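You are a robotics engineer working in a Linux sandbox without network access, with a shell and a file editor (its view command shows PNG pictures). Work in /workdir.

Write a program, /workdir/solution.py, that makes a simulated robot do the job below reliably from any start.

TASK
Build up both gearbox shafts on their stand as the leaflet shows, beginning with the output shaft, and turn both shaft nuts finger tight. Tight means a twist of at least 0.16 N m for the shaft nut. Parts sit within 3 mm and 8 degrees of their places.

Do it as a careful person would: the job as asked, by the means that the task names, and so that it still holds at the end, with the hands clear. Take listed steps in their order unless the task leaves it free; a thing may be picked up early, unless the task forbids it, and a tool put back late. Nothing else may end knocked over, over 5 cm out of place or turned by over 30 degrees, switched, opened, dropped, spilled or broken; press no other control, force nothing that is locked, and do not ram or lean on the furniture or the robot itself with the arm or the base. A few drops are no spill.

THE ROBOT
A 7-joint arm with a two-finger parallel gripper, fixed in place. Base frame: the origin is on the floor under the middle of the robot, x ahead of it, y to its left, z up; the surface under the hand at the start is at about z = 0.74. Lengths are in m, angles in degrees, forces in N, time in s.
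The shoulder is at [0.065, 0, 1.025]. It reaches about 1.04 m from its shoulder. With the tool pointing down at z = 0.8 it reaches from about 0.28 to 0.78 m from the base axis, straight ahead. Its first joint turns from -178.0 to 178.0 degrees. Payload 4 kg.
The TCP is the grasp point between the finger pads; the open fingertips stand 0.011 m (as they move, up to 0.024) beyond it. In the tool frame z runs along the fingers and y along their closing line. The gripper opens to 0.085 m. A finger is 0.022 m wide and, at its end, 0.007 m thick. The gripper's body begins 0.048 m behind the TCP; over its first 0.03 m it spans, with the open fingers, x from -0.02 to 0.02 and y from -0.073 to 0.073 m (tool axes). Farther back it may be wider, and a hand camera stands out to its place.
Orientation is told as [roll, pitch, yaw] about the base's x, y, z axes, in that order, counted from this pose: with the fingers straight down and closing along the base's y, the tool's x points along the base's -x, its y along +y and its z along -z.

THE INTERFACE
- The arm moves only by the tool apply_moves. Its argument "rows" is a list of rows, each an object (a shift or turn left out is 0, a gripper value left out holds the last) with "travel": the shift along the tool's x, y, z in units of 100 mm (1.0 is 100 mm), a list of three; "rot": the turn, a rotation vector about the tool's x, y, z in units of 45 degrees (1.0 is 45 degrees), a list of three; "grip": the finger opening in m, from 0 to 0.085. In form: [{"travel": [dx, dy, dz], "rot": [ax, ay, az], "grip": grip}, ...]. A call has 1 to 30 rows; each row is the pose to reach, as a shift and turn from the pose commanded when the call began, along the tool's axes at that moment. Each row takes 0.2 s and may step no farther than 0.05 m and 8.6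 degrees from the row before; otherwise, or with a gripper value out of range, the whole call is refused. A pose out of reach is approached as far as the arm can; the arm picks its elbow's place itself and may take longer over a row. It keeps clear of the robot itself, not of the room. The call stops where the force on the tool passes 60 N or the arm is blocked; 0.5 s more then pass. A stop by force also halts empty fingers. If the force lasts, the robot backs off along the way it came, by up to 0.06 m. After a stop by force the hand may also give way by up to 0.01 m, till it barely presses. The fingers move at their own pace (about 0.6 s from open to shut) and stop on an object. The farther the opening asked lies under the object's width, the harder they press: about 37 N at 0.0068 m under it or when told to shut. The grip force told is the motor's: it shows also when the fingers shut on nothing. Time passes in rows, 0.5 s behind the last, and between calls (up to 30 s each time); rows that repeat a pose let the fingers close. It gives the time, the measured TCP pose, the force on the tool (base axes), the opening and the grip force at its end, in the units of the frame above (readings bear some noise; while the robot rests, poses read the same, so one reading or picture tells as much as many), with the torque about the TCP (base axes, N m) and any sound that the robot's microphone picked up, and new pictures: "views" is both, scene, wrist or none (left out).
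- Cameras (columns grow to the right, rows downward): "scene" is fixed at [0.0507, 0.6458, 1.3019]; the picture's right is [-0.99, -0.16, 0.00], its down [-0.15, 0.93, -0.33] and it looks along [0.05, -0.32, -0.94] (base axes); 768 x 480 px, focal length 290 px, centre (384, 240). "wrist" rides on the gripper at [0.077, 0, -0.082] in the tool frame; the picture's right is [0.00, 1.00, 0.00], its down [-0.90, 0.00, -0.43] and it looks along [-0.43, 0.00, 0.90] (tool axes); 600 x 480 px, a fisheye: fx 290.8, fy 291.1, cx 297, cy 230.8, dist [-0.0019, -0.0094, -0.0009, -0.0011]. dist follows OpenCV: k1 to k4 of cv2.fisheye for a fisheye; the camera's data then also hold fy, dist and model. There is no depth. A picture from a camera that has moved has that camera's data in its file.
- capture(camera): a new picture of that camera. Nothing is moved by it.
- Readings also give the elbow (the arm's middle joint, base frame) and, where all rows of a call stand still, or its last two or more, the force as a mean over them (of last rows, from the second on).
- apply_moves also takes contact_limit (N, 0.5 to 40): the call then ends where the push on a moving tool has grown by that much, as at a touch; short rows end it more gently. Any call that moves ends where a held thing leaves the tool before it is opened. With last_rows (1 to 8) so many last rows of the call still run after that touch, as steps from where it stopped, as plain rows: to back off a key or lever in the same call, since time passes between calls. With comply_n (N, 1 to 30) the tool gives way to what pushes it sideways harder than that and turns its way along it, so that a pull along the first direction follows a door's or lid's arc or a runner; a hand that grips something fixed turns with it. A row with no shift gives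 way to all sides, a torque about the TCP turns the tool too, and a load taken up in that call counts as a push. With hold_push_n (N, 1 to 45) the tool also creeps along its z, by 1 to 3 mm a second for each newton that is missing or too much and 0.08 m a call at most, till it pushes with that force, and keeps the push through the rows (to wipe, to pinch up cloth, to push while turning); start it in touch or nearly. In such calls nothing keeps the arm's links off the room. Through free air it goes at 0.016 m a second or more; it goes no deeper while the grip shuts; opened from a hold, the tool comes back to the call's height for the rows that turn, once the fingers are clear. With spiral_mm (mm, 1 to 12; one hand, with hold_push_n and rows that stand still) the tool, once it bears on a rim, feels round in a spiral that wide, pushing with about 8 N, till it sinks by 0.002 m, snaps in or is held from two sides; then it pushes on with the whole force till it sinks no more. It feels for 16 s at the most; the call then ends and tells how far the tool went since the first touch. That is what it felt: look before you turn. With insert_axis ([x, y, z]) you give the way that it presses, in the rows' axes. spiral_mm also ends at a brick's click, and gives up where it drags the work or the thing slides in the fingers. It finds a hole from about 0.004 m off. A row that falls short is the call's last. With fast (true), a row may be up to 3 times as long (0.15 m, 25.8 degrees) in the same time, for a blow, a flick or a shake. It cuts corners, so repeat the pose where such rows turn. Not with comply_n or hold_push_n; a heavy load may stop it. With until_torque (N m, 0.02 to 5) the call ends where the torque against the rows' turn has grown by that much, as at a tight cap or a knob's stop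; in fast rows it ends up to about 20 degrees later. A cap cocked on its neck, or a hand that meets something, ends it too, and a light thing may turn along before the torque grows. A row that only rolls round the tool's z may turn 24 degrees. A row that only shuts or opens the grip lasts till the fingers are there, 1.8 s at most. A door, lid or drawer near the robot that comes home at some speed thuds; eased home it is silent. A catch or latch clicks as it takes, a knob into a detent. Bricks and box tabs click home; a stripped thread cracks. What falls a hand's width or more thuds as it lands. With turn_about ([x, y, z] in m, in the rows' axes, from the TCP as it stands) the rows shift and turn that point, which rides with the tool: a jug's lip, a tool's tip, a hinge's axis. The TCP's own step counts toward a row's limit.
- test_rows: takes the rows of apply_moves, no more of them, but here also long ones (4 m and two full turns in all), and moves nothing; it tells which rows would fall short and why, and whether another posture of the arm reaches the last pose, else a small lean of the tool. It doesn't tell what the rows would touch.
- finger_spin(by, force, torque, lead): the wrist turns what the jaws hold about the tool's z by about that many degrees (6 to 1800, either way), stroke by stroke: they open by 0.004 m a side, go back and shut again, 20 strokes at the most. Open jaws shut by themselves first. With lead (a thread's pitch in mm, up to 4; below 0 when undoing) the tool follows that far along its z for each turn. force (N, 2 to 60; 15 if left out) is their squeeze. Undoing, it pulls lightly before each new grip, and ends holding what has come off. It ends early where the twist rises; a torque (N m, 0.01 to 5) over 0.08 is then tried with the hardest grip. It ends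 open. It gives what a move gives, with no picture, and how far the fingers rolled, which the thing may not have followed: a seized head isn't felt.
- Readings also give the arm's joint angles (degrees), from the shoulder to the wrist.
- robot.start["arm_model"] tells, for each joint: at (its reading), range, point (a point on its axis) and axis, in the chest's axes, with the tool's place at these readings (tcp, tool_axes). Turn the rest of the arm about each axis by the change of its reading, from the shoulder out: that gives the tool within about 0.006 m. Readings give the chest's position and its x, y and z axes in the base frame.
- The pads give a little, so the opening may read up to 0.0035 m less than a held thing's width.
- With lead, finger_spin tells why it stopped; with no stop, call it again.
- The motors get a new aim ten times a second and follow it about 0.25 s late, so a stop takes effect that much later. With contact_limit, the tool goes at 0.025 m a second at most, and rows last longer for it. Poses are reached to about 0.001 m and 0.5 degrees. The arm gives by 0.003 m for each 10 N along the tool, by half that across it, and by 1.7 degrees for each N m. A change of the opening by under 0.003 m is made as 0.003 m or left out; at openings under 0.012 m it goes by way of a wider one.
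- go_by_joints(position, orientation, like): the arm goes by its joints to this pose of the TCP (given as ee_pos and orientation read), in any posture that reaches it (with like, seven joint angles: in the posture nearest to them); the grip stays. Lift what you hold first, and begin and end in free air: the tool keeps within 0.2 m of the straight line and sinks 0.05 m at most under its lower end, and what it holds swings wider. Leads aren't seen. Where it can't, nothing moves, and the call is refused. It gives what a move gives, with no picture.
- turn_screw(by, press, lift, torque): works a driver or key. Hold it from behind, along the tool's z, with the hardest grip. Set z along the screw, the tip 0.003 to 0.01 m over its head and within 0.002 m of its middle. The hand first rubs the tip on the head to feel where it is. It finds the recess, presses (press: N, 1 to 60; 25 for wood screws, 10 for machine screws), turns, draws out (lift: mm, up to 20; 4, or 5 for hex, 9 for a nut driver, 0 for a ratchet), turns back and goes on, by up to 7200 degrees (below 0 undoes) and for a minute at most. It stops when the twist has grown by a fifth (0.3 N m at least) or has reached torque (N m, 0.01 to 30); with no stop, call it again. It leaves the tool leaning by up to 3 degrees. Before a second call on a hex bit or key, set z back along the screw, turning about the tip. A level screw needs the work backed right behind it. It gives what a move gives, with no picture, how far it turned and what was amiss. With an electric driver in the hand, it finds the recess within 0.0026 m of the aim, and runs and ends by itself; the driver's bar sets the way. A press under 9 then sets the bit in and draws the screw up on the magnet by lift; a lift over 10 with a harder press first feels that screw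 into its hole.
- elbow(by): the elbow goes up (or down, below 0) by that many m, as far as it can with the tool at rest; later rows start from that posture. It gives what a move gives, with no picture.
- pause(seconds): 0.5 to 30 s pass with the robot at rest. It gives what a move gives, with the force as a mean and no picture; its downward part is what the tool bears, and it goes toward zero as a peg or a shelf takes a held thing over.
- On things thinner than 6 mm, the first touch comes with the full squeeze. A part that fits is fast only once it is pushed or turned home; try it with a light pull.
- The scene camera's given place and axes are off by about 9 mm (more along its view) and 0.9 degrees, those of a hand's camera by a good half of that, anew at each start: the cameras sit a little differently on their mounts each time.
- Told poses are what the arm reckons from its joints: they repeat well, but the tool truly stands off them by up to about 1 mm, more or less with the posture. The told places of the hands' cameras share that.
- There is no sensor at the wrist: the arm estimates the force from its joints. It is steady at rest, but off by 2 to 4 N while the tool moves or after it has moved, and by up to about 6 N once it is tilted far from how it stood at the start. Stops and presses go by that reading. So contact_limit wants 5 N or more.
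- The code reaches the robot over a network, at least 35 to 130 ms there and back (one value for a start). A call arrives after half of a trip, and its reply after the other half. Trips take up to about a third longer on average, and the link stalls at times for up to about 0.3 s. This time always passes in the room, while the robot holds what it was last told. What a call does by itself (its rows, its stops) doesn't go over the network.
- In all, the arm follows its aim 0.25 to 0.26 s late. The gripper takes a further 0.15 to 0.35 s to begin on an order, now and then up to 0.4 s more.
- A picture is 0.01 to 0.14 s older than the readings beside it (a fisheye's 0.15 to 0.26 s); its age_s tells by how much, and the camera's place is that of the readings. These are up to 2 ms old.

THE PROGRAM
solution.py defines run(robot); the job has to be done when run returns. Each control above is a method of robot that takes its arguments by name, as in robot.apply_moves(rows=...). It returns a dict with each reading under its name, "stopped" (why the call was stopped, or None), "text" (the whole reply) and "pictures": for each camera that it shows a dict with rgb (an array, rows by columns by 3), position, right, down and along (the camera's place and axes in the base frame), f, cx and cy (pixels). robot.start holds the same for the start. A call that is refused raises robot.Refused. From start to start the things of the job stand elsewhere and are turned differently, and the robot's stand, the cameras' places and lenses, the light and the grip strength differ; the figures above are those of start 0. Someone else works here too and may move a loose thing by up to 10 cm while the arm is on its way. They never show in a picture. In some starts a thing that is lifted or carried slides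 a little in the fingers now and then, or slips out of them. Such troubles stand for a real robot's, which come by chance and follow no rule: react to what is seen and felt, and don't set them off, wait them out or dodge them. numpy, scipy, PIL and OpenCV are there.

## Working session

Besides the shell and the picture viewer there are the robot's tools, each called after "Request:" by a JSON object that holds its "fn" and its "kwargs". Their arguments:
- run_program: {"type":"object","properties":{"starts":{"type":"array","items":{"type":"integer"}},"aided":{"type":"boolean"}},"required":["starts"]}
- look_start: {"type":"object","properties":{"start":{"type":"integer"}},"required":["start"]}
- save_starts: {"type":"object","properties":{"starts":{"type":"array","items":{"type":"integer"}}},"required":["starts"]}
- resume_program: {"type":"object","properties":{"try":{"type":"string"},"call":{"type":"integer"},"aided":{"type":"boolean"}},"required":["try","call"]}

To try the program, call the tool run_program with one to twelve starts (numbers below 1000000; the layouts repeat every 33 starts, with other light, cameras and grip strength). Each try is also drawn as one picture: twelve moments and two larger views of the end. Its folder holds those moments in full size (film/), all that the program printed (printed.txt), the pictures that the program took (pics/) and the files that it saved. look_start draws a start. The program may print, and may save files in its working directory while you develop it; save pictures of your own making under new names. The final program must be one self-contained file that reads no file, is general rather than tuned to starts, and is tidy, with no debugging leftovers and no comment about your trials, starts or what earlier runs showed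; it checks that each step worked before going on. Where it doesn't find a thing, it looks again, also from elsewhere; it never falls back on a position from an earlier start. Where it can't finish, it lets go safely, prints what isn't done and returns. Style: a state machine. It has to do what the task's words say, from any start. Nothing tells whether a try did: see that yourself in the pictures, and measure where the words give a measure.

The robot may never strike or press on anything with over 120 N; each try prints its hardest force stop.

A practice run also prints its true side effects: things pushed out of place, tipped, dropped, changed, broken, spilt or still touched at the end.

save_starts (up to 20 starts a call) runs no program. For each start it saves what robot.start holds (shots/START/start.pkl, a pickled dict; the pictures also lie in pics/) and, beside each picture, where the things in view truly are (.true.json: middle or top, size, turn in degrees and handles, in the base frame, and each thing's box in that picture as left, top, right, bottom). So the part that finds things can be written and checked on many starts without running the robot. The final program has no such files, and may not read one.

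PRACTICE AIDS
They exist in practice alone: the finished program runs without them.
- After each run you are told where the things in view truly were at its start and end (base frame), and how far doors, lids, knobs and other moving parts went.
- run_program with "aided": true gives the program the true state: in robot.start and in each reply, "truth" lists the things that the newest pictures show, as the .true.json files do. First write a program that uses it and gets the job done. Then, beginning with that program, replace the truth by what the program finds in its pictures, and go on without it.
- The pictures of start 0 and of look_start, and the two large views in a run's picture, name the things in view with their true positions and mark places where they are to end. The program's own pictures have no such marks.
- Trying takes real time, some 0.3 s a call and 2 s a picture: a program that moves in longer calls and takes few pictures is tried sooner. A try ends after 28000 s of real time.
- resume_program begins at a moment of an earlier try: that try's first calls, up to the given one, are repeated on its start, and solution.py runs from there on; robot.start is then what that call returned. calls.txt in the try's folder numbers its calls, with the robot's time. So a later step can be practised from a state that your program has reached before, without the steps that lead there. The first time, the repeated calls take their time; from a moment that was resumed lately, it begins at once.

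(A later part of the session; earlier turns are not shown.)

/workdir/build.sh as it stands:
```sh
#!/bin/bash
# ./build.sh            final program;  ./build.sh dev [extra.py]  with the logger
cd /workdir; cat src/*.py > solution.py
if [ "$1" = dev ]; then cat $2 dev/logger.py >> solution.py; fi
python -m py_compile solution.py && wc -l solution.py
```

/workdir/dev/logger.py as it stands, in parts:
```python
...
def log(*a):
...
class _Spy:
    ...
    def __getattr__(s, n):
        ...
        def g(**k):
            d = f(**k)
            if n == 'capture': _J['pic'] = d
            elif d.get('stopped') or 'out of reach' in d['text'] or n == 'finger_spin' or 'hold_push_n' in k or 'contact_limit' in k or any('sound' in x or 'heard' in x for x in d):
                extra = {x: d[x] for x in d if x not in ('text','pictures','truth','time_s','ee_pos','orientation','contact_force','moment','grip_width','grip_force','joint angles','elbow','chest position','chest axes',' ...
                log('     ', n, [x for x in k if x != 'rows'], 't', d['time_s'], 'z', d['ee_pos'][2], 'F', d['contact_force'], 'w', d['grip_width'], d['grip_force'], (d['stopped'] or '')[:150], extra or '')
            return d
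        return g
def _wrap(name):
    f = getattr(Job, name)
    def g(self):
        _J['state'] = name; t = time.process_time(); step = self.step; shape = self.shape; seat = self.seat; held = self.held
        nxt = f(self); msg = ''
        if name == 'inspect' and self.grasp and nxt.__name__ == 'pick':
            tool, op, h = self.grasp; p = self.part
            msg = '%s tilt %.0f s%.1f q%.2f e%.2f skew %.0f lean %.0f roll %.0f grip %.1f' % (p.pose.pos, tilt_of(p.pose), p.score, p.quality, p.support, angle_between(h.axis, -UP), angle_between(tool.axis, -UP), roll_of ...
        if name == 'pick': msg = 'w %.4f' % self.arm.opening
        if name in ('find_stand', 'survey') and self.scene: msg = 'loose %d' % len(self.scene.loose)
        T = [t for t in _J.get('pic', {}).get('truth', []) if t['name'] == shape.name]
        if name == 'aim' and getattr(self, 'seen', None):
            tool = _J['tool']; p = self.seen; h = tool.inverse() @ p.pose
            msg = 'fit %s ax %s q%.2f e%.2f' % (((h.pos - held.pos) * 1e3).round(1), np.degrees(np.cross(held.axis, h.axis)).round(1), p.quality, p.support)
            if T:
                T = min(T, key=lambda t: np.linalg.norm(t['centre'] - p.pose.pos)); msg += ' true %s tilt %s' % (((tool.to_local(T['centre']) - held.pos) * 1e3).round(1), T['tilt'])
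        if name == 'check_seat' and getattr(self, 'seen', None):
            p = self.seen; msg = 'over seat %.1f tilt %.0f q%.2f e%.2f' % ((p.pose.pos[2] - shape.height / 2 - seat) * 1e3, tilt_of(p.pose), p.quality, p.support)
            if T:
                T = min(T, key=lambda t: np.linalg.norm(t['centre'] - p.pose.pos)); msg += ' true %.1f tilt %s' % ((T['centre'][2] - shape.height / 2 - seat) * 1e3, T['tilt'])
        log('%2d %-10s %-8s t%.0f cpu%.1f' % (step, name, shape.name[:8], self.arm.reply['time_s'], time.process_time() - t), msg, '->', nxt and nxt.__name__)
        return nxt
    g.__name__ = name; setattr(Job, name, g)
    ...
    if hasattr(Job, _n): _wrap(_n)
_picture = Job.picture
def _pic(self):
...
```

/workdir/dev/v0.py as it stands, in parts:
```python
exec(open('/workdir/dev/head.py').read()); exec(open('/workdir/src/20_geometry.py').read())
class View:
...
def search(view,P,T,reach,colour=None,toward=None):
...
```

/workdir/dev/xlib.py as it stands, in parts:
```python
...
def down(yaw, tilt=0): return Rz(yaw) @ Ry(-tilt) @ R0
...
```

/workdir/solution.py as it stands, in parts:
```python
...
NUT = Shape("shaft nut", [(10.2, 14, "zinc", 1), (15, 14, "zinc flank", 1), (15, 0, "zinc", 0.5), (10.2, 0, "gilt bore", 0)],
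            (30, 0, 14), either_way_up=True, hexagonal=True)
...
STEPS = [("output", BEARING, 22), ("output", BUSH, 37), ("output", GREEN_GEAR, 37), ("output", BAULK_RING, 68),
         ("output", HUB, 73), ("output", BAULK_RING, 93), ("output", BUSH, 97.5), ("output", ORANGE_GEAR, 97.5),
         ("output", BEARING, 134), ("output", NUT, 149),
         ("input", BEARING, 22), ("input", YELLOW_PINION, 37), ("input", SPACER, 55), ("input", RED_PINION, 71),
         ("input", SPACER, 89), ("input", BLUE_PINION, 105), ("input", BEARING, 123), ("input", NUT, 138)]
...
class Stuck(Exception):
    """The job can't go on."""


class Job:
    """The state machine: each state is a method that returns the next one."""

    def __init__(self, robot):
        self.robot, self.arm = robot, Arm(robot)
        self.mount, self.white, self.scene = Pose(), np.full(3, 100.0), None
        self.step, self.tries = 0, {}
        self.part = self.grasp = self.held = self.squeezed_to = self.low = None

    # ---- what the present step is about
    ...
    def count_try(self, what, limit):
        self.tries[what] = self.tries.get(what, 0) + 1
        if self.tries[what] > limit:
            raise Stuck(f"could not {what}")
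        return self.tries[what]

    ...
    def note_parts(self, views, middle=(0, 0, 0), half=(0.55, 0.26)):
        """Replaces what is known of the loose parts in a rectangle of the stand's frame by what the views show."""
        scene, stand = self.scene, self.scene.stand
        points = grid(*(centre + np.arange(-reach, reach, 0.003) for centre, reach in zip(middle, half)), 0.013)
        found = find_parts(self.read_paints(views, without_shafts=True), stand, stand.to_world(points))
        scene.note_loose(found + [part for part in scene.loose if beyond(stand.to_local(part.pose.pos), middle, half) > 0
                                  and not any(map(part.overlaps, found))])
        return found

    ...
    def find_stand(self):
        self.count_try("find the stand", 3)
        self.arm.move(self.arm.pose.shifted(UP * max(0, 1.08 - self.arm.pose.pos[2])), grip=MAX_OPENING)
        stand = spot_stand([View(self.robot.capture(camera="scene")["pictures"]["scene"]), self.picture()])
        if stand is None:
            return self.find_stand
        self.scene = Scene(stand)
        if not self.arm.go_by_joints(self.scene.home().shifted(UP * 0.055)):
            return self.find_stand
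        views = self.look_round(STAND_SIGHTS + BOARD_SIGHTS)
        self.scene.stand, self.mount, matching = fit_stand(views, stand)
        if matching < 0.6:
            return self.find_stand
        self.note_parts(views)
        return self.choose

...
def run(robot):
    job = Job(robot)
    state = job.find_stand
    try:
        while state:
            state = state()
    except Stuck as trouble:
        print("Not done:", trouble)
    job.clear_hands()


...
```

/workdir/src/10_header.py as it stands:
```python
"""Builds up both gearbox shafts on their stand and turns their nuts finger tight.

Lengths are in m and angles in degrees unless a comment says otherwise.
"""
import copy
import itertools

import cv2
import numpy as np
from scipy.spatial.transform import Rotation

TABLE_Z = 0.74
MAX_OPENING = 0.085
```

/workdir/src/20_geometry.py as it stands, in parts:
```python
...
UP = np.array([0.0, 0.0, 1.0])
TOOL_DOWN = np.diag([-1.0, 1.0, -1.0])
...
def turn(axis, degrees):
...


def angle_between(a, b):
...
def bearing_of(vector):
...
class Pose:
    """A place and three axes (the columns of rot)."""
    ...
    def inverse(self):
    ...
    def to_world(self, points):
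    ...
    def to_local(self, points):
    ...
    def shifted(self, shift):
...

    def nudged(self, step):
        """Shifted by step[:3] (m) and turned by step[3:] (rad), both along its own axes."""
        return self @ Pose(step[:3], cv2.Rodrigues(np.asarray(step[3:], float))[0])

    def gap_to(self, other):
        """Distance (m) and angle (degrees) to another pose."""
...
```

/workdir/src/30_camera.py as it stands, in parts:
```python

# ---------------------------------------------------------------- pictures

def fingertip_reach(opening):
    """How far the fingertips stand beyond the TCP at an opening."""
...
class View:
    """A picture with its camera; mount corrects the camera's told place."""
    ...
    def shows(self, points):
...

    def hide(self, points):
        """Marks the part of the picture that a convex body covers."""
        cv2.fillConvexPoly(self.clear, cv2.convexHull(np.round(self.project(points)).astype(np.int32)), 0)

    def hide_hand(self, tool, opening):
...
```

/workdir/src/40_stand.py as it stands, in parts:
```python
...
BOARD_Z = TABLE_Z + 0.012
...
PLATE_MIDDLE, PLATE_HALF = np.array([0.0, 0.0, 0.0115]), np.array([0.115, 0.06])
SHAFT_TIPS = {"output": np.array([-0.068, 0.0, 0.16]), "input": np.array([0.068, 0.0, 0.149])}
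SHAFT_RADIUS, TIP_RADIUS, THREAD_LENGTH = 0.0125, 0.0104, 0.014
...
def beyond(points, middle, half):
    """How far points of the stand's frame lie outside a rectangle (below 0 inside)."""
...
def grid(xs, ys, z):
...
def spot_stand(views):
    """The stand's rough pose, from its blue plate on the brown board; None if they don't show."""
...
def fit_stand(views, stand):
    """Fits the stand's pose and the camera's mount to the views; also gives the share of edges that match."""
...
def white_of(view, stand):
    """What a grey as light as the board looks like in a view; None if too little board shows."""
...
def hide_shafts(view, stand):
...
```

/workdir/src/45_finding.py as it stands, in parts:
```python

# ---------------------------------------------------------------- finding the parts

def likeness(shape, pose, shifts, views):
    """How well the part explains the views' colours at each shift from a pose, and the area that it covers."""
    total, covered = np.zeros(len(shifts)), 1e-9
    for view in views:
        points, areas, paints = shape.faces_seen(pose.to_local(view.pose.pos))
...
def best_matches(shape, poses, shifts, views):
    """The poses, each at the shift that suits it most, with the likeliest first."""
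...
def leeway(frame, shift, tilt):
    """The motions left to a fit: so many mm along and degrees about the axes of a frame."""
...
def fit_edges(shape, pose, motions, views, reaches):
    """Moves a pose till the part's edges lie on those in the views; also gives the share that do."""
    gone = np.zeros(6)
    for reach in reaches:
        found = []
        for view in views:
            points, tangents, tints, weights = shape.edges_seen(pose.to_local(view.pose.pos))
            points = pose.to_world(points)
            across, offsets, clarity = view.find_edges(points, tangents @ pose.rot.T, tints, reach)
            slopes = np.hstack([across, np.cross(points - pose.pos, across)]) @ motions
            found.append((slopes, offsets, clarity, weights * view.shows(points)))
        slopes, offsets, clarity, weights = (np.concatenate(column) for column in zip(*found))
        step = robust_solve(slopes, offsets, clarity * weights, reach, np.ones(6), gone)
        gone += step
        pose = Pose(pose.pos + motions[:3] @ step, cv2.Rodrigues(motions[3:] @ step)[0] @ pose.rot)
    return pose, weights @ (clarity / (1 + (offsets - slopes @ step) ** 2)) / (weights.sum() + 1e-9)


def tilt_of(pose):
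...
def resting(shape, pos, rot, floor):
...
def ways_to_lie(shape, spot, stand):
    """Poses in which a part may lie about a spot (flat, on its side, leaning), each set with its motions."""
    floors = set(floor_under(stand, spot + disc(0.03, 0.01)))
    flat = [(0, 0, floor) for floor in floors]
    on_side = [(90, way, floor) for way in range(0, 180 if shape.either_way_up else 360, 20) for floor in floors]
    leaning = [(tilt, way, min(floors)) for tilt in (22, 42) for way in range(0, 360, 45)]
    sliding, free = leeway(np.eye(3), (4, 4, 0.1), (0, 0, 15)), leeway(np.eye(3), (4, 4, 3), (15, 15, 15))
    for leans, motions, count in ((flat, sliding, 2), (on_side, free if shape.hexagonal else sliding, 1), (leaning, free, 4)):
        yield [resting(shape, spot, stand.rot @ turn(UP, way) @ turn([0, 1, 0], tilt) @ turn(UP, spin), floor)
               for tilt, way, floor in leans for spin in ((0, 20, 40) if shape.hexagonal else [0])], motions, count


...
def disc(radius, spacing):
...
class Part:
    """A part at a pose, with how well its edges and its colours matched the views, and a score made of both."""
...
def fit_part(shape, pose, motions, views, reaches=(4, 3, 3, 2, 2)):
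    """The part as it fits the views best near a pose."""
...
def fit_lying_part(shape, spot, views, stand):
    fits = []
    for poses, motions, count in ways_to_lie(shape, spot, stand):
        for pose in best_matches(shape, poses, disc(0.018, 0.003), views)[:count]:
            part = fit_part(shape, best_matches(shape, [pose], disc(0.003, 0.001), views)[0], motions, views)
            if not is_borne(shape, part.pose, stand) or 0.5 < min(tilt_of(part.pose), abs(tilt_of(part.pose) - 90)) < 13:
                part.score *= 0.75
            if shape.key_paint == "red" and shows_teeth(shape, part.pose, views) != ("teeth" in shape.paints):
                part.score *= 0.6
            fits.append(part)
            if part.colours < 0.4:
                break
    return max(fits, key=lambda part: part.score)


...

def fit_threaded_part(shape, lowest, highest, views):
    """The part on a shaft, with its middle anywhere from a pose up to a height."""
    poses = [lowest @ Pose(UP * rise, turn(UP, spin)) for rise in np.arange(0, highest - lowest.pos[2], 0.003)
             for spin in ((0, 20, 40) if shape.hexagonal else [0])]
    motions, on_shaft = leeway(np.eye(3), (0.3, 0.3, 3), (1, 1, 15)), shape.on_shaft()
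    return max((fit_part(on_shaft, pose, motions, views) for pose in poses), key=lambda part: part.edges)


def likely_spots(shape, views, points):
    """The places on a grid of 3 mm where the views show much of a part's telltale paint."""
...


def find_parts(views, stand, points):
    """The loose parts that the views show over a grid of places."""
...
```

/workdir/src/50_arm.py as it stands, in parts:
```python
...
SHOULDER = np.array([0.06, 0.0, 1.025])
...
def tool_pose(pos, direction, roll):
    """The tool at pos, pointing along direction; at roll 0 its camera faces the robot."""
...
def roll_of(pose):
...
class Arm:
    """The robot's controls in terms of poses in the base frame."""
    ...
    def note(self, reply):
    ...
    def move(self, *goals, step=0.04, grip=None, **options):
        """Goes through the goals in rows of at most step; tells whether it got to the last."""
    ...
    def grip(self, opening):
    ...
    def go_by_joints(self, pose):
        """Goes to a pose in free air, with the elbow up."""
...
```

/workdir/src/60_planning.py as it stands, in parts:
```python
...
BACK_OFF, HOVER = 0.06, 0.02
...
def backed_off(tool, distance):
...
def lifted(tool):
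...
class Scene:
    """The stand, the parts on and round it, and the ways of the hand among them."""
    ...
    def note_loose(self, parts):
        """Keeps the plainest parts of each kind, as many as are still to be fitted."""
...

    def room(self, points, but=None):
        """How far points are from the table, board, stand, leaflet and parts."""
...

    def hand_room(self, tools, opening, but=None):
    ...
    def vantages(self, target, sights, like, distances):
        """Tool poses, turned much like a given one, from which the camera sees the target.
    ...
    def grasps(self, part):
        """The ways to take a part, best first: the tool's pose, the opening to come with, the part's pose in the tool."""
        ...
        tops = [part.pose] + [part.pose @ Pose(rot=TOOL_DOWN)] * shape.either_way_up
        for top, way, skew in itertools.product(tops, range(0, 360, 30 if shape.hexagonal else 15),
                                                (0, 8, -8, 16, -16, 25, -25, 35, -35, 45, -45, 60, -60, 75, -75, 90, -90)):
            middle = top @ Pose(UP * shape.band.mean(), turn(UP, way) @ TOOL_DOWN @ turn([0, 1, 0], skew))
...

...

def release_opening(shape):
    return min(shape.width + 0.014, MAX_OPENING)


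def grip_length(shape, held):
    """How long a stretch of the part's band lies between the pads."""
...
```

```bash
cd /workdir && cat > src/70_job.py <<'E'


# ---------------------------------------------------------------- the job

SQUEEZE = 0.01
NUT_PITCH_MM, NUT_TORQUE = 1.5, 0.25
NUT_ENTRY = 0.0045
SEAT_TOLERANCE = 0.003

# Places of the stand's frame to look at, each with the side that the camera is on and its distance.
STAND_SIGHTS = [((0, 0, 0.09), 0, 0.237), ((0, 0, 0.09), 180, 0.237)]
BOARD_SIGHTS = [((x, y, 0), 90, 0.33) for x, y in
                ((-0.32, -0.14), (-0.32, 0.09), (0, 0.09), (0.32, 0.09), (0.32, -0.14), (0, -0.15))]
TABLE_SIGHTS = [((x, y, 0), 90, 0.28) for x, y in
                ((-0.17, -0.12), (-0.5, -0.12), (-0.5, 0.15), (-0.17, 0.12), (0.17, 0.12), (0.5, 0.15), (0.5, -0.12), (0.17, -0.12))]


class Stuck(Exception):
    """The job can't go on."""


class Job:
    """The state machine: each state is a method that returns the next one."""

    def __init__(self, robot):
        self.robot, self.arm = robot, Arm(robot)
        self.first_bearing = bearing_of(self.arm.pose.pos - SHOULDER)
        self.mount, self.white, self.scene = Pose(), np.full(3, 100.0), None
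        self.step, self.tries = 0, {}
        self.part = None   # the part of this step, as last seen outside the hand
        self.grasp = None  # how it is to be taken
        self.held = None   # its pose in the tool frame while it is in the hand

    # ---- what the present step is about

    @property
    def shape(self):
        return STEPS[self.step][1]

    @property
    def tip(self):
        return self.scene.stand.to_world(SHAFT_TIPS[STEPS[self.step][0]])

    @property
    def seat(self):
        return BOARD_Z + STEPS[self.step][2] / 1000

    def on_shaft(self, foot):
        return Pose(self.tip * [1, 1, 0] + UP * (foot + self.shape.height / 2))

    def off_shaft(self, pose):
        return np.linalg.norm((pose.pos - self.tip)[:2])

    def count_try(self, what, limit):
        """Counts a try at something within this step and tells how many came before it."""
        self.tries[what] = self.tries.get(what, -1) + 1
        if self.tries[what] >= limit:
            raise Stuck(f"could not {what}")
        return self.tries[what]

    # ---- moving

    def holding(self):
        return self.held is not None and self.arm.opening > self.shape.width - SQUEEZE + 0.003

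    def let_go(self, opening):
        self.arm.grip(opening)
        self.held = None

    def follow_route(self, goal, opening):
        load = self.held.to_world(self.shape.hull[::5]) if self.holding() else None
        route = self.scene.route(self.arm.pose, goal, opening or self.arm.opening, load)
        return route is not None and self.arm.move(*route, grip=opening, step=0.04 if load is None else 0.03)

    def go(self, goal, opening=None):
        """Goes to a pose by a clear way, through the home posture if need be; tells whether it got there."""
        if self.follow_route(goal, opening):
            return True
        if self.held and not self.holding():
            return False
        home = self.scene.home().shifted(UP * 0.055)
        if not self.follow_route(home, None):
            self.arm.move(self.arm.pose.shifted(UP * 0.04), step=0.01, contact_limit=15)
            return False
        return self.arm.go_by_joints(home) and self.follow_route(goal, opening)

    def lower(self, height):
        """Feels its way straight down to a height; a light push tells a passing touch from a real stop."""
        for _ in range(3):
            goal = self.arm.pose.at_height(height)
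            if self.arm.move(goal, step=0.005, contact_limit=9) or not self.holding():
                return
            stopped_at = self.arm.pose.pos[2]
            self.arm.move(goal.at_height(max(height, stopped_at - 0.004)), step=0.002)
            if self.arm.pose.pos[2] > stopped_at - 0.002:
                return

    # ---- looking

    def picture(self):
        self.arm.note(self.robot.pause(seconds=0.5))
        view = View(self.robot.capture(camera="wrist")["pictures"]["wrist"], self.mount)
        view.hide_hand(self.arm.pose, self.arm.opening)
        return view

    def look_at(self, target, sights, like, distances):
        return [self.picture() for tool in self.scene.vantages(target, sights, like, distances) if self.go(tool, MAX_OPENING)]

    def look_round(self, sights, twist=0):
        stand, views = self.scene.stand, []
        for place, camera_side, distance in sights:
            like = Pose(stand.to_world(place), stand.rot @ turn(UP, camera_side + twist + 180) @ TOOL_DOWN)
            views += self.look_at(like.pos, [(10, 0)], like, [distance, distance + 0.04, distance + 0.08])
        return views

    def read_paints(self, views, without_shafts=False):
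        for view in views:
            if without_shafts:
                hide_shafts(view, self.scene.stand)
                for part in self.scene.built:
                    view.hide(part.pose.to_world(part.shape.hull * 1.08))
            white = white_of(view, self.scene.stand)
            self.white = self.white if white is None else white
            view.read_paints(self.white)
        return views

    def note_parts(self, views, middle=(0, 0, 0), half=(0.55, 0.26)):
        """Replaces what is known of the loose parts in a rectangle of the stand's frame by what the views show."""
        scene, stand = self.scene, self.scene.stand
        points = grid(*(centre + np.arange(-reach, reach, 0.003) for centre, reach in zip(middle, half)), 0.013)
        found = find_parts(self.read_paints(views, without_shafts=True), stand, stand.to_world(points)) if views else []
        scene.note_loose(found + [part for part in scene.loose if not any(map(part.overlaps, found))
                                  and (beyond(stand.to_local(part.pose.pos), middle, half) > -0.02
                                       or not any(view.shows_all_of(part) for view in views))])
        return [part for part in found if part in scene.loose]

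    def look_along_shaft(self):
        """This step's part as it sits on its shaft, if it shows there from any of three sides."""
        seated, topmost = self.on_shaft(self.seat), self.on_shaft(self.tip[2])
        for twist, share, nearest in ((0, 0, 0.15), (70, 0.5, 0.19), (-140, 0.3, 0.17)):
            target, like = seated.pos + share * (topmost.pos - seated.pos), self.arm.pose @ Pose(rot=turn(UP, twist))
            views = self.read_paints(self.look_at(target, [(36 - 30 * share, 0)], like, nearest + 0.04 * np.arange(4)))
            part = views and find_threaded_part(self.shape, seated, topmost.pos[2], views, askew=twist != 0)
            if part:
                return part
        return None

    def is_seated(self, part):
        return np.linalg.norm(part.pose.pos - self.on_shaft(self.seat).pos) < SEAT_TOLERANCE and tilt_of(part.pose) < 6

    # ---- planning

    def plan_fitting(self, held, like):
        foot = self.tip[2] - NUT_ENTRY - 0.003 if self.shape is NUT else self.seat
        return self.scene.fitting(self.shape, held, self.tip, foot, like)

    def plan_grasp(self, part):
        """A grasp from which the part can be fitted or, failing that, one by which it can be laid down better."""
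        first = None
        for tool, opening, held in itertools.islice(self.scene.grasps(part), 30):
            first = first or (tool, opening, held)
            if self.plan_fitting(held, tool):
                return tool, opening, held
        return first

    # ---- the states

    def find_stand(self):
        """Finds the stand, sets the hand camera right by it, and notes the parts round it."""
        pan = (0, -45, 45, -90, 90)[self.count_try("find the stand", 5)]
        self.arm.move(self.arm.pose.at_height(max(1.08, self.arm.pose.pos[2])), grip=MAX_OPENING)
        if pan:
            self.arm.go_by_joints(tool_pose(SHOULDER + turn(UP, self.first_bearing + pan) @ [0.5, 0, 0.08], -UP, 0))
        self.mount = Pose()
        stand = spot_stand([View(self.robot.capture(camera="scene")["pictures"]["scene"]), self.picture()])
        if stand is None:
            return self.find_stand
        self.scene = Scene(stand)
        views = self.arm.go_by_joints(self.scene.home().shifted(UP * 0.055)) and self.look_round(STAND_SIGHTS + BOARD_SIGHTS)
        if not views:
            return self.find_stand
        self.scene.stand, self.mount, matching = fit_stand(views, stand)
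        if matching < 0.6:
            return self.find_stand
        self.note_parts(views)
        return self.choose

    def survey(self):
        """Looks for the loose parts afresh, from other places each time."""
        before = self.count_try("find it", 6)
        twist = (0, 0, 70, -70, -40, 40)[before]
        if before % 2:
            self.note_parts(self.look_round(TABLE_SIGHTS, twist), half=(0.72, 0.36))
        else:
            self.note_parts(self.look_round(BOARD_SIGHTS, twist))
        return self.choose

    def choose(self):
        parts = sorted((part for part in self.scene.loose if part.shape is self.shape), key=lambda part: self.off_shaft(part.pose))
        if not parts:
            return self.survey
        self.part = next(filter(self.plan_grasp, parts), parts[0])
        return self.inspect

    def inspect(self):
        """Takes two close pictures of the part to see just how it lies now."""
        twist = (0, 0, 70, -70)[self.count_try("find a way to take it", 12) % 4]
        grasp, place = self.plan_grasp(self.part), self.part.pose.pos
        like = (grasp[0] if grasp else self.scene.home()) @ Pose(rot=turn(UP, twist))
        views = self.look_at(place, [(8, 22), (22, -18)], like, (0.17, 0.22, 0.28, 0.34))
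        self.scene.forget(self.part)
        found = self.note_parts(views, self.scene.stand.to_local(place), (0.14, 0.14))
        found = [part for part in found if part.shape is self.shape]
        if not found:
            return self.survey
        self.part = min(found, key=lambda part: np.linalg.norm(part.pose.pos - place))
        if np.linalg.norm(self.part.pose.pos - place) > 0.025:
            return self.inspect
        self.grasp = self.plan_grasp(self.part)
        return self.pick if self.grasp else self.choose

    def pick(self):
        """Takes the part from where it lies, or off the shaft where it has stuck."""
        self.count_try("pick it up", 8)
        tool, opening, held = self.grasp
        threaded = self.off_shaft(self.part.pose) < SHAFT_RADIUS
        look_again = self.check_seat if threaded else self.inspect
        if not self.go(backed_off(tool, BACK_OFF), opening):
            return look_again
        if self.arm.move(tool, step=0.005, contact_limit=10):
            self.held = held
            self.arm.grip(self.shape.width - SQUEEZE)
        if not self.holding() or self.arm.opening > opening - 0.004:
            self.let_go(opening)
            self.arm.move(backed_off(tool, BACK_OFF))
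            return look_again
        self.scene.forget(self.part)
        clear = tool.shifted(self.on_shaft(self.tip[2] + HOVER).pos - self.part.pose.pos) if threaded else lifted(tool)
        self.arm.move(clear, step=0.012)
        return self.carry

    def carry(self):
        if not self.holding():
            return self.recover
        self.count_try("bring it to its shaft", 20)
        fitting = self.plan_fitting(self.held, self.grasp[0])
        if not fitting:
            return self.set_down
        return self.aim if self.go(fitting[0]) and self.holding() else self.carry

    def aim(self):
        """Sees how the part sits in the fingers, now that it is over the shaft."""
        [view], tool = self.read_paints([self.picture()]), self.arm.pose
        if not self.holding():
            return self.recover
        expected = tool @ self.held
        part = fit_held_part(self.shape, expected, tool, view, trust=1.0 if "get it on its shaft" in self.tries else 1.2)
        if part.edges < 0.3:
            return self.thread
        self.held = tool.inverse() @ part.pose
        distance, angle = part.pose.gap_to(expected)
        return self.thread if distance < 0.004 and angle < 5 and self.plan_fitting(self.held, self.grasp[0]) else self.carry

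    def thread(self):
        """Lowers the part over the shaft, and keeps hold of it unless the shaft has entered it."""
        before = self.count_try("get it on its shaft", 8)
        hover, low = self.plan_fitting(self.held, self.grasp[0])
        entered = hover.pos[2] - HOVER - (NUT_ENTRY / 2 if self.shape is NUT else 0.006)
        if not self.arm.move(hover, hover.shifted(UP * (0.008 - HOVER))):
            return self.carry
        self.lower(low.pos[2])
        if self.holding() and self.arm.pose.pos[2] > entered:
            self.arm.note(self.robot.apply_moves(rows=[{}] * 5, hold_push_n=8, spiral_mm=4,
                                                 insert_axis=(-UP @ self.arm.pose.rot).tolist()))
        if not self.holding() or self.arm.pose.pos[2] < entered:
            return self.release
        self.arm.move(self.arm.pose.at_height(hover.pos[2]), step=0.015)
        return self.set_down if before % 2 else self.carry

    def release(self):
        over_the_shaft = self.arm.pose.shifted(UP * (self.on_shaft(self.tip[2] + HOVER).pos - (self.arm.pose @ self.held).pos))
        self.let_go(release_opening(self.shape))
        self.arm.move(over_the_shaft, step=0.015)
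        return self.check_seat

    def check_seat(self):
        self.count_try("seat it", 8)
        self.part = self.look_along_shaft()
        if self.part is None:
            return self.survey
        if self.shape is NUT:
            if self.part.pose.pos[2] < self.on_shaft(self.tip[2] - NUT_ENTRY / 2).pos[2]:
                return self.tighten
        elif self.is_seated(self.part):
            return self.next_step
        self.grasp = self.plan_grasp(self.part)
        return self.pick if self.grasp else self.check_seat

    def tighten(self):
        """Spins the nut down by its flats till the torque is reached, and sees that it has come down."""
        self.count_try("tighten it", 3)
        place = self.tip * [1, 1, 0] + UP * (self.part.pose.pos[2] + fingertip_reach(NUT.width) - 0.004)
        tools = [Pose(place, turn(UP, bearing_of(self.part.pose.rot[:, 0]) + way) @ TOOL_DOWN) for way in range(30, 360, 60)]
        tool, stop = min(tools, key=lambda tool: abs(roll_of(tool))), None
        if self.go(backed_off(tool, 0.03), release_opening(NUT)) and self.arm.move(tool, step=0.005, contact_limit=10):
            for _ in range(4):
                stop = stop or self.arm.note(self.robot.finger_spin(by=1800, lead=NUT_PITCH_MM, torque=NUT_TORQUE))["stopped"]
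        self.let_go(release_opening(NUT))
        self.arm.move(self.arm.pose.shifted(UP * 0.04))
        nut = self.look_along_shaft() if stop and "rose to the torque asked" in stop else None
        return self.next_step if nut and self.is_seated(nut) else self.check_seat

    def next_step(self):
        self.scene.built.append(Part(self.shape, self.on_shaft(self.seat)))
        self.step, self.tries = self.step + 1, {}
        return self.choose if self.step < len(STEPS) else None

    def set_down(self):
        """Lays the part on a free place of the board, to take it anew."""
        if not self.holding():
            return self.recover
        self.count_try("set it down", 8)
        tool = self.scene.putting_down(self.shape, self.held)
        if not tool or not self.go(tool.shifted(UP * 0.04)):
            return self.set_down
        self.arm.move(tool, step=0.005, contact_limit=8)
        self.part = Part(self.shape, self.arm.pose @ self.held)
        self.scene.loose.append(self.part)
        self.let_go(release_opening(self.shape))
        self.arm.move(backed_off(self.arm.pose, BACK_OFF), step=0.01)
        return self.inspect

    def recover(self):
        """The part has left the fingers: it is sought on the shaft if it was over it, and then all round."""
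        over_shaft = self.off_shaft(self.arm.pose @ self.held) < 0.05
        self.let_go(release_opening(self.shape))
        self.arm.note(self.robot.pause(seconds=2))
        return self.check_seat if over_shaft else self.survey

    def clear_hands(self):
        """Lays down what is still held and takes the hand away from the work."""
        with contextlib.suppress(Stuck, self.robot.Refused):
            self.tries = {}
            while self.holding():
                self.set_down()
            if self.scene:
                self.go(self.scene.home(), MAX_OPENING)


def run(robot):
    job = Job(robot)
    state = job.find_stand
    try:
        while state:
            state = state()
        print("Both shafts are built up and their nuts are tight.")
    except (Stuck, robot.Refused) as trouble:
        print(f"Stopped at the {job.shape.name}: {trouble}.")
        print("Not done:", ", ".join(f"{shape.name} ({shaft} shaft)" for shaft, shape, _ in STEPS[job.step:]))
    job.clear_hands()
E
python - <<'E'
p='src/10_header.py'; s=open(p).read(); s=s.replace("import copy","import contextlib\nimport copy"); open(p,'w').write(s)
p='src/20_geometry.py'; s=open(p).read(); s=s.replace('''    def nudged(''','''    def at_height(self, z):
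        return Pose([*self.pos[:2], z], self.rot)

    def nudged('''); open(p,'w').write(s)
p='src/30_camera.py'; s=open(p).read(); s=s.replace('''    def hide(self''','''    def shows_all_of(self, part):
        return self.shows(part.pose.to_world(part.shape.hull)).all()

    def hide(self'''); open(p,'w').write(s)
p='src/45_finding.py'; s=open(p).read()
a=s.index('def fit_threaded_part'); b=s.index('def likely_spots')
s=s[:a]+'''def find_threaded_part(shape, lowest, highest, views, askew):
    """The part on a shaft, with its middle anywhere from a pose up to a height; None if it doesn't show plainly."""
    poses = [lowest @ Pose(UP * rise, turn(UP, spin)) for rise in np.arange(0, highest - lowest.pos[2] + 0.003, 0.003)
             for spin in ((0, 20, 40) if shape.hexagonal else [0])]
    on_shaft = shape.on_shaft()
    fits = [fit_part(on_shaft, pose, leeway(np.eye(3), (0.3, 0.3, 3), (1, 1, 15)), views) for pose in poses]
    if askew and max(map(plainness, fits)) < PLAIN:
        fits += [fit_part(on_shaft, pose, leeway(np.eye(3), (3, 3, 3), (10, 10, 15)), views, (8, 6, 4, 3, 2, 2))
                 for pose in best_matches(on_shaft, poses, disc(shape.bore - TIP_RADIUS + 0.002, 0.001), views)]
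    part = max(fits, key=plainness)
    return Part(shape, part.pose, part.edges, part.colours) if plainness(part) >= PLAIN else None


def plainness(part):
    return part.edges + 0.1 * np.clip(part.colours, -1, 1)


'''+s[b:]
s=s.replace("/ (weights.sum() + 1e-9)","/ max(weights.sum(), 25)")
s=s.replace('''finding the parts

''','''finding the parts

PLAIN = 0.44


''',1)
s=s.replace('''    flat = [(0, 0, floor) for floor in floors]''','''    flat = [(tilt, 0, floor) for tilt in ([0] if shape.either_way_up else (0, 180)) for floor in floors]''')
s=s.replace("0.5 < min(tilt_of(part.pose), abs(tilt_of(part.pose) - 90)) < 13","0.5 < abs((tilt_of(part.pose) + 45) % 90 - 45) < 13")
open(p,'w').write(s)
p='src/60_planning.py'; s=open(p).read()
s=s.replace('''    def room(self, points''','''    def forget(self, part):
        self.loose = [other for other in self.loose if other is not part]

    def room(self, points''')
s=s.replace('''        for top, way, skew in itertools.product(tops, range(0, 360, 30 if shape.hexagonal else 15),
                                                (0, 8, -8, 16, -16, 25, -25, 35, -35, 45, -45, 60, -60, 75, -75, 90, -90)):''','''        skews = sorted({side * skew for side in (1, -1) for skew in (0, 8, 16, 25, 35, 45, 60, 75, 90, 110, 128, 138, 150)})
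        for top, way, skew in itertools.product(tops, range(0, 360, 30 if shape.hexagonal else 15), skews):''')
s=s.replace('''

def release_opening''','''
    def putting_down(self, shape, held):
        """The tool's pose with the held part on a free place of the board, as nearly upright as the hand allows."""
        def crowding(spot):
            gaps = [np.linalg.norm(part.pose.pos - spot) - part.shape.radius for part in self.loose]
            return (np.linalg.norm(spot - self.home().pos) / 20
                    - min(0.1, beyond(self.stand.to_local(spot), PLATE_MIDDLE, PLATE_HALF), *gaps))

        spots = self.stand.to_world(grid(np.linspace(-0.33, 0.33, 23), np.linspace(-0.11, 0.05, 6), 0)).reshape(-1, 3)
        leans = sorted((TOOL_DOWN @ turn([0, 1, 0], lean) for lean in range(-54, 55, 3)), key=lambda rot: -(rot @ held.axis)[2])
        for lean, spot, roll in itertools.product(leans, sorted(spots, key=crowding)[:6], (0, 45, -45, 90, -90, 135, -135)):
            rot = tool_pose(spot, -UP, roll).rot @ TOOL_DOWN @ lean
            tool = resting(shape, spot, rot @ held.rot, BOARD_Z) @ held.inverse()
            way = [tool, tool.shifted(UP * 0.04), backed_off(tool, BACK_OFF)]
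            if all(map(in_reach, way)) and self.hand_room(way, release_opening(shape)) > -0.001:
                return tool
        return None


def release_opening''')
open(p,'w').write(s)

p='dev/logger.py'; s=open(p).read()
a=s.index("            elif d.get('stopped')"); b=s.index("            return d")
s=s[:a]+'''            elif d.get('stopped') or 'out of reach' in d['text'] or n in ('finger_spin', 'go_by_joints') or 'hold_push_n' in k or 'heard' in d:
                extra = {x: d[x] for x in d if x not in ('text','pictures','truth','time_s','ee_pos','orientation','contact_force','moment','grip_width','grip_force','joint angles','elbow','chest position','chest axes','stopped','mean force','stops so far') and 'allow' not in x}
                log('   *', _J.get('state'), n, ','.join(x for x in k if x not in ('rows', 'position', 'orientation', 'like', 'by', 'lead')), 't', d['time_s'], 'z', d['ee_pos'][2], 'F', d['contact_force'], 'w', d['grip_width'], (d['stopped'] or '')[:80], extra or '', d['joint angles'] if 'blocked' in (d['stopped'] or '') or 'out of reach' in d['text'] else '')
'''+s[b:]
a=s.index("def _wrap"); b=s.index("_picture = Job.picture")
s=s[:a]+'''def _near(name, pos):
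    T = [t for t in _J.get('pic', {}).get('truth', []) if t['name'] == name]
    return min(T, key=lambda t: np.linalg.norm(t['centre'] - pos)) if T else None
def _wrap(name):
    f = getattr(Job, name)
    def g(self):
        _J['state'] = name; _J['msg'] = ''; t = time.process_time(); step = self.step; shape = self.shape
        nxt = f(self); msg = _J['msg']
        if name == 'inspect' and self.grasp and nxt.__name__ == 'pick':
            tool, op, h = self.grasp; p = self.part
            msg = '%s tilt %.0f s%.1f c%.2f e%.2f skew %.0f lean %.0f roll %.0f grip %.1f' % (p.pose.pos, tilt_of(p.pose), p.score, p.colours, p.edges, angle_between(h.axis, -UP), angle_between(tool.axis, -UP), roll_of(tool), grip_length(shape, h) * 1e3)
        if name == 'pick': msg = 'dw %.1f' % ((self.arm.opening - shape.width) * 1e3)
        if name == 'recover': msg = 'at %s' % self.scene.stand.to_local(self.arm.pose.pos)
        if name in ('find_stand', 'survey') and self.scene: msg = 'missing %d' % (18 - len(self.scene.loose) - self.step)
        log('%2d %-10s %-6s t%.0f j3 %.0f' % (step, name, shape.name[:6], self.arm.reply['time_s'], self.arm.joints[2]), msg, '->', nxt and nxt.__name__)
        return nxt
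    g.__name__ = name; setattr(Job, name, g)
for _n in ('find_stand', 'survey', 'inspect', 'pick', 'carry', 'aim', 'thread', 'release', 'check_seat', 'tighten', 'recover', 'set_down', 'shove'):
    if hasattr(Job, _n): _wrap(_n)
_fh = fit_held_part
def fit_held_part(shape, expected, tool, view, **k):
    p = _fh(shape, expected, tool, view, **k); h, held = tool.inverse() @ p.pose, tool.inverse() @ expected; T = _near(shape.name, p.pose.pos)
    _J['msg'] = 'moved %.1f %.0f fit %s c%.2f e%.2f' % (p.pose.gap_to(expected)[0] * 1e3, p.pose.gap_to(expected)[1], ((h.pos - held.pos) * 1e3).round(1), p.colours, p.edges)
    if T: _J['msg'] += ' true %s tilt %s' % (((tool.to_local(T['centre']) - held.pos) * 1e3).round(1), T['tilt'])
    return p
_ft = find_threaded_part
def find_threaded_part(shape, lowest, *a, **k):
    p = _ft(shape, lowest, *a, **k); T = _near(shape.name, lowest.pos)
    _J['msg'] += ' off %s tilt %.0f c%.2f e%.2f' % (((p.pose.pos - lowest.pos) * 1e3).round(1), tilt_of(p.pose), p.colours, p.edges) if p else ' UNSEEN'
    if T: _J['msg'] += ' true %s %s' % (((T['centre'] - lowest.pos) * 1e3).round(1), T['tilt'])
    return p
'''+s[b:]
open(p,'w').write(s)
E
cat > dev/sum.py <<'E'
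# keeps the logs and views of a run number and prints only what was out of the ordinary
import sys,glob,re,shutil,os
usual={('find_stand','choose'),('inspect','pick'),('pick','carry'),('carry','aim'),('aim','thread'),('thread','release'),('release','check_seat'),('check_seat','next_step'),('check_seat','tighten'),('tighten','next_step')}
for d in sorted(glob.glob(f'/workdir/runs/{sys.argv[1]}*')):
    n=os.path.basename(d)
    for a,b in (('views.pkl','pkl'),('log.txt','log')):
        if os.path.exists(f'{d}/{a}'): shutil.copy(f'{d}/{a}',f'/workdir/data/runs/{n}.{b}')
    L=open(f'/workdir/data/runs/{n}.log').read().splitlines(); out=[]; j=0; t=0
    for l in L:
        m=re.match(r'\s*(\d+) (\w+) .* t(\d+) j3 (\S+) (.*)-> (\w+)',l); show=True
        if m:
            j=max(j,abs(int(m[4]))); t=m[3]; e=re.search(r' e(0\.\d+)',l); mv=re.search(r'moved (\S+) (\S+)',l); dw=re.search(r'dw (\S+)',l)
            show=(m[2],m[6]) not in usual or 'UNSEEN' in l or e and float(e[1])<.4 or mv and (float(mv[1])>2.5 or float(mv[2])>4) or dw and not -2.6<float(dw[1])<1 or re.search('missing [1-9]',l)
        elif 'finger_spin' in l and ('torque asked' in l or 'stopped' not in l and 'twist' not in l) and 'heard' not in l or l.startswith('cpu') or 'find_stand go_by' in l: show=False
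        elif 'thread apply_moves contact_limit' in l and 'changed by' in l and 'heard' not in l and not sys.argv[2:]: show=False
        if show: out.append(re.sub(r' +',' ',l).replace('stopped in ','').replace('apply_moves','').replace('the force on the tool changed by as much as was asked','touch')[:190])
    print('==',n,'t',t,'j3',j,'touches',sum('thread apply_moves contact_limit' in l for l in L),L[-1][:8]); print('\n'.join(out[:30]),end='\n' if out else '')
E
./build.sh dev
```

```text
1441 solution.py
```

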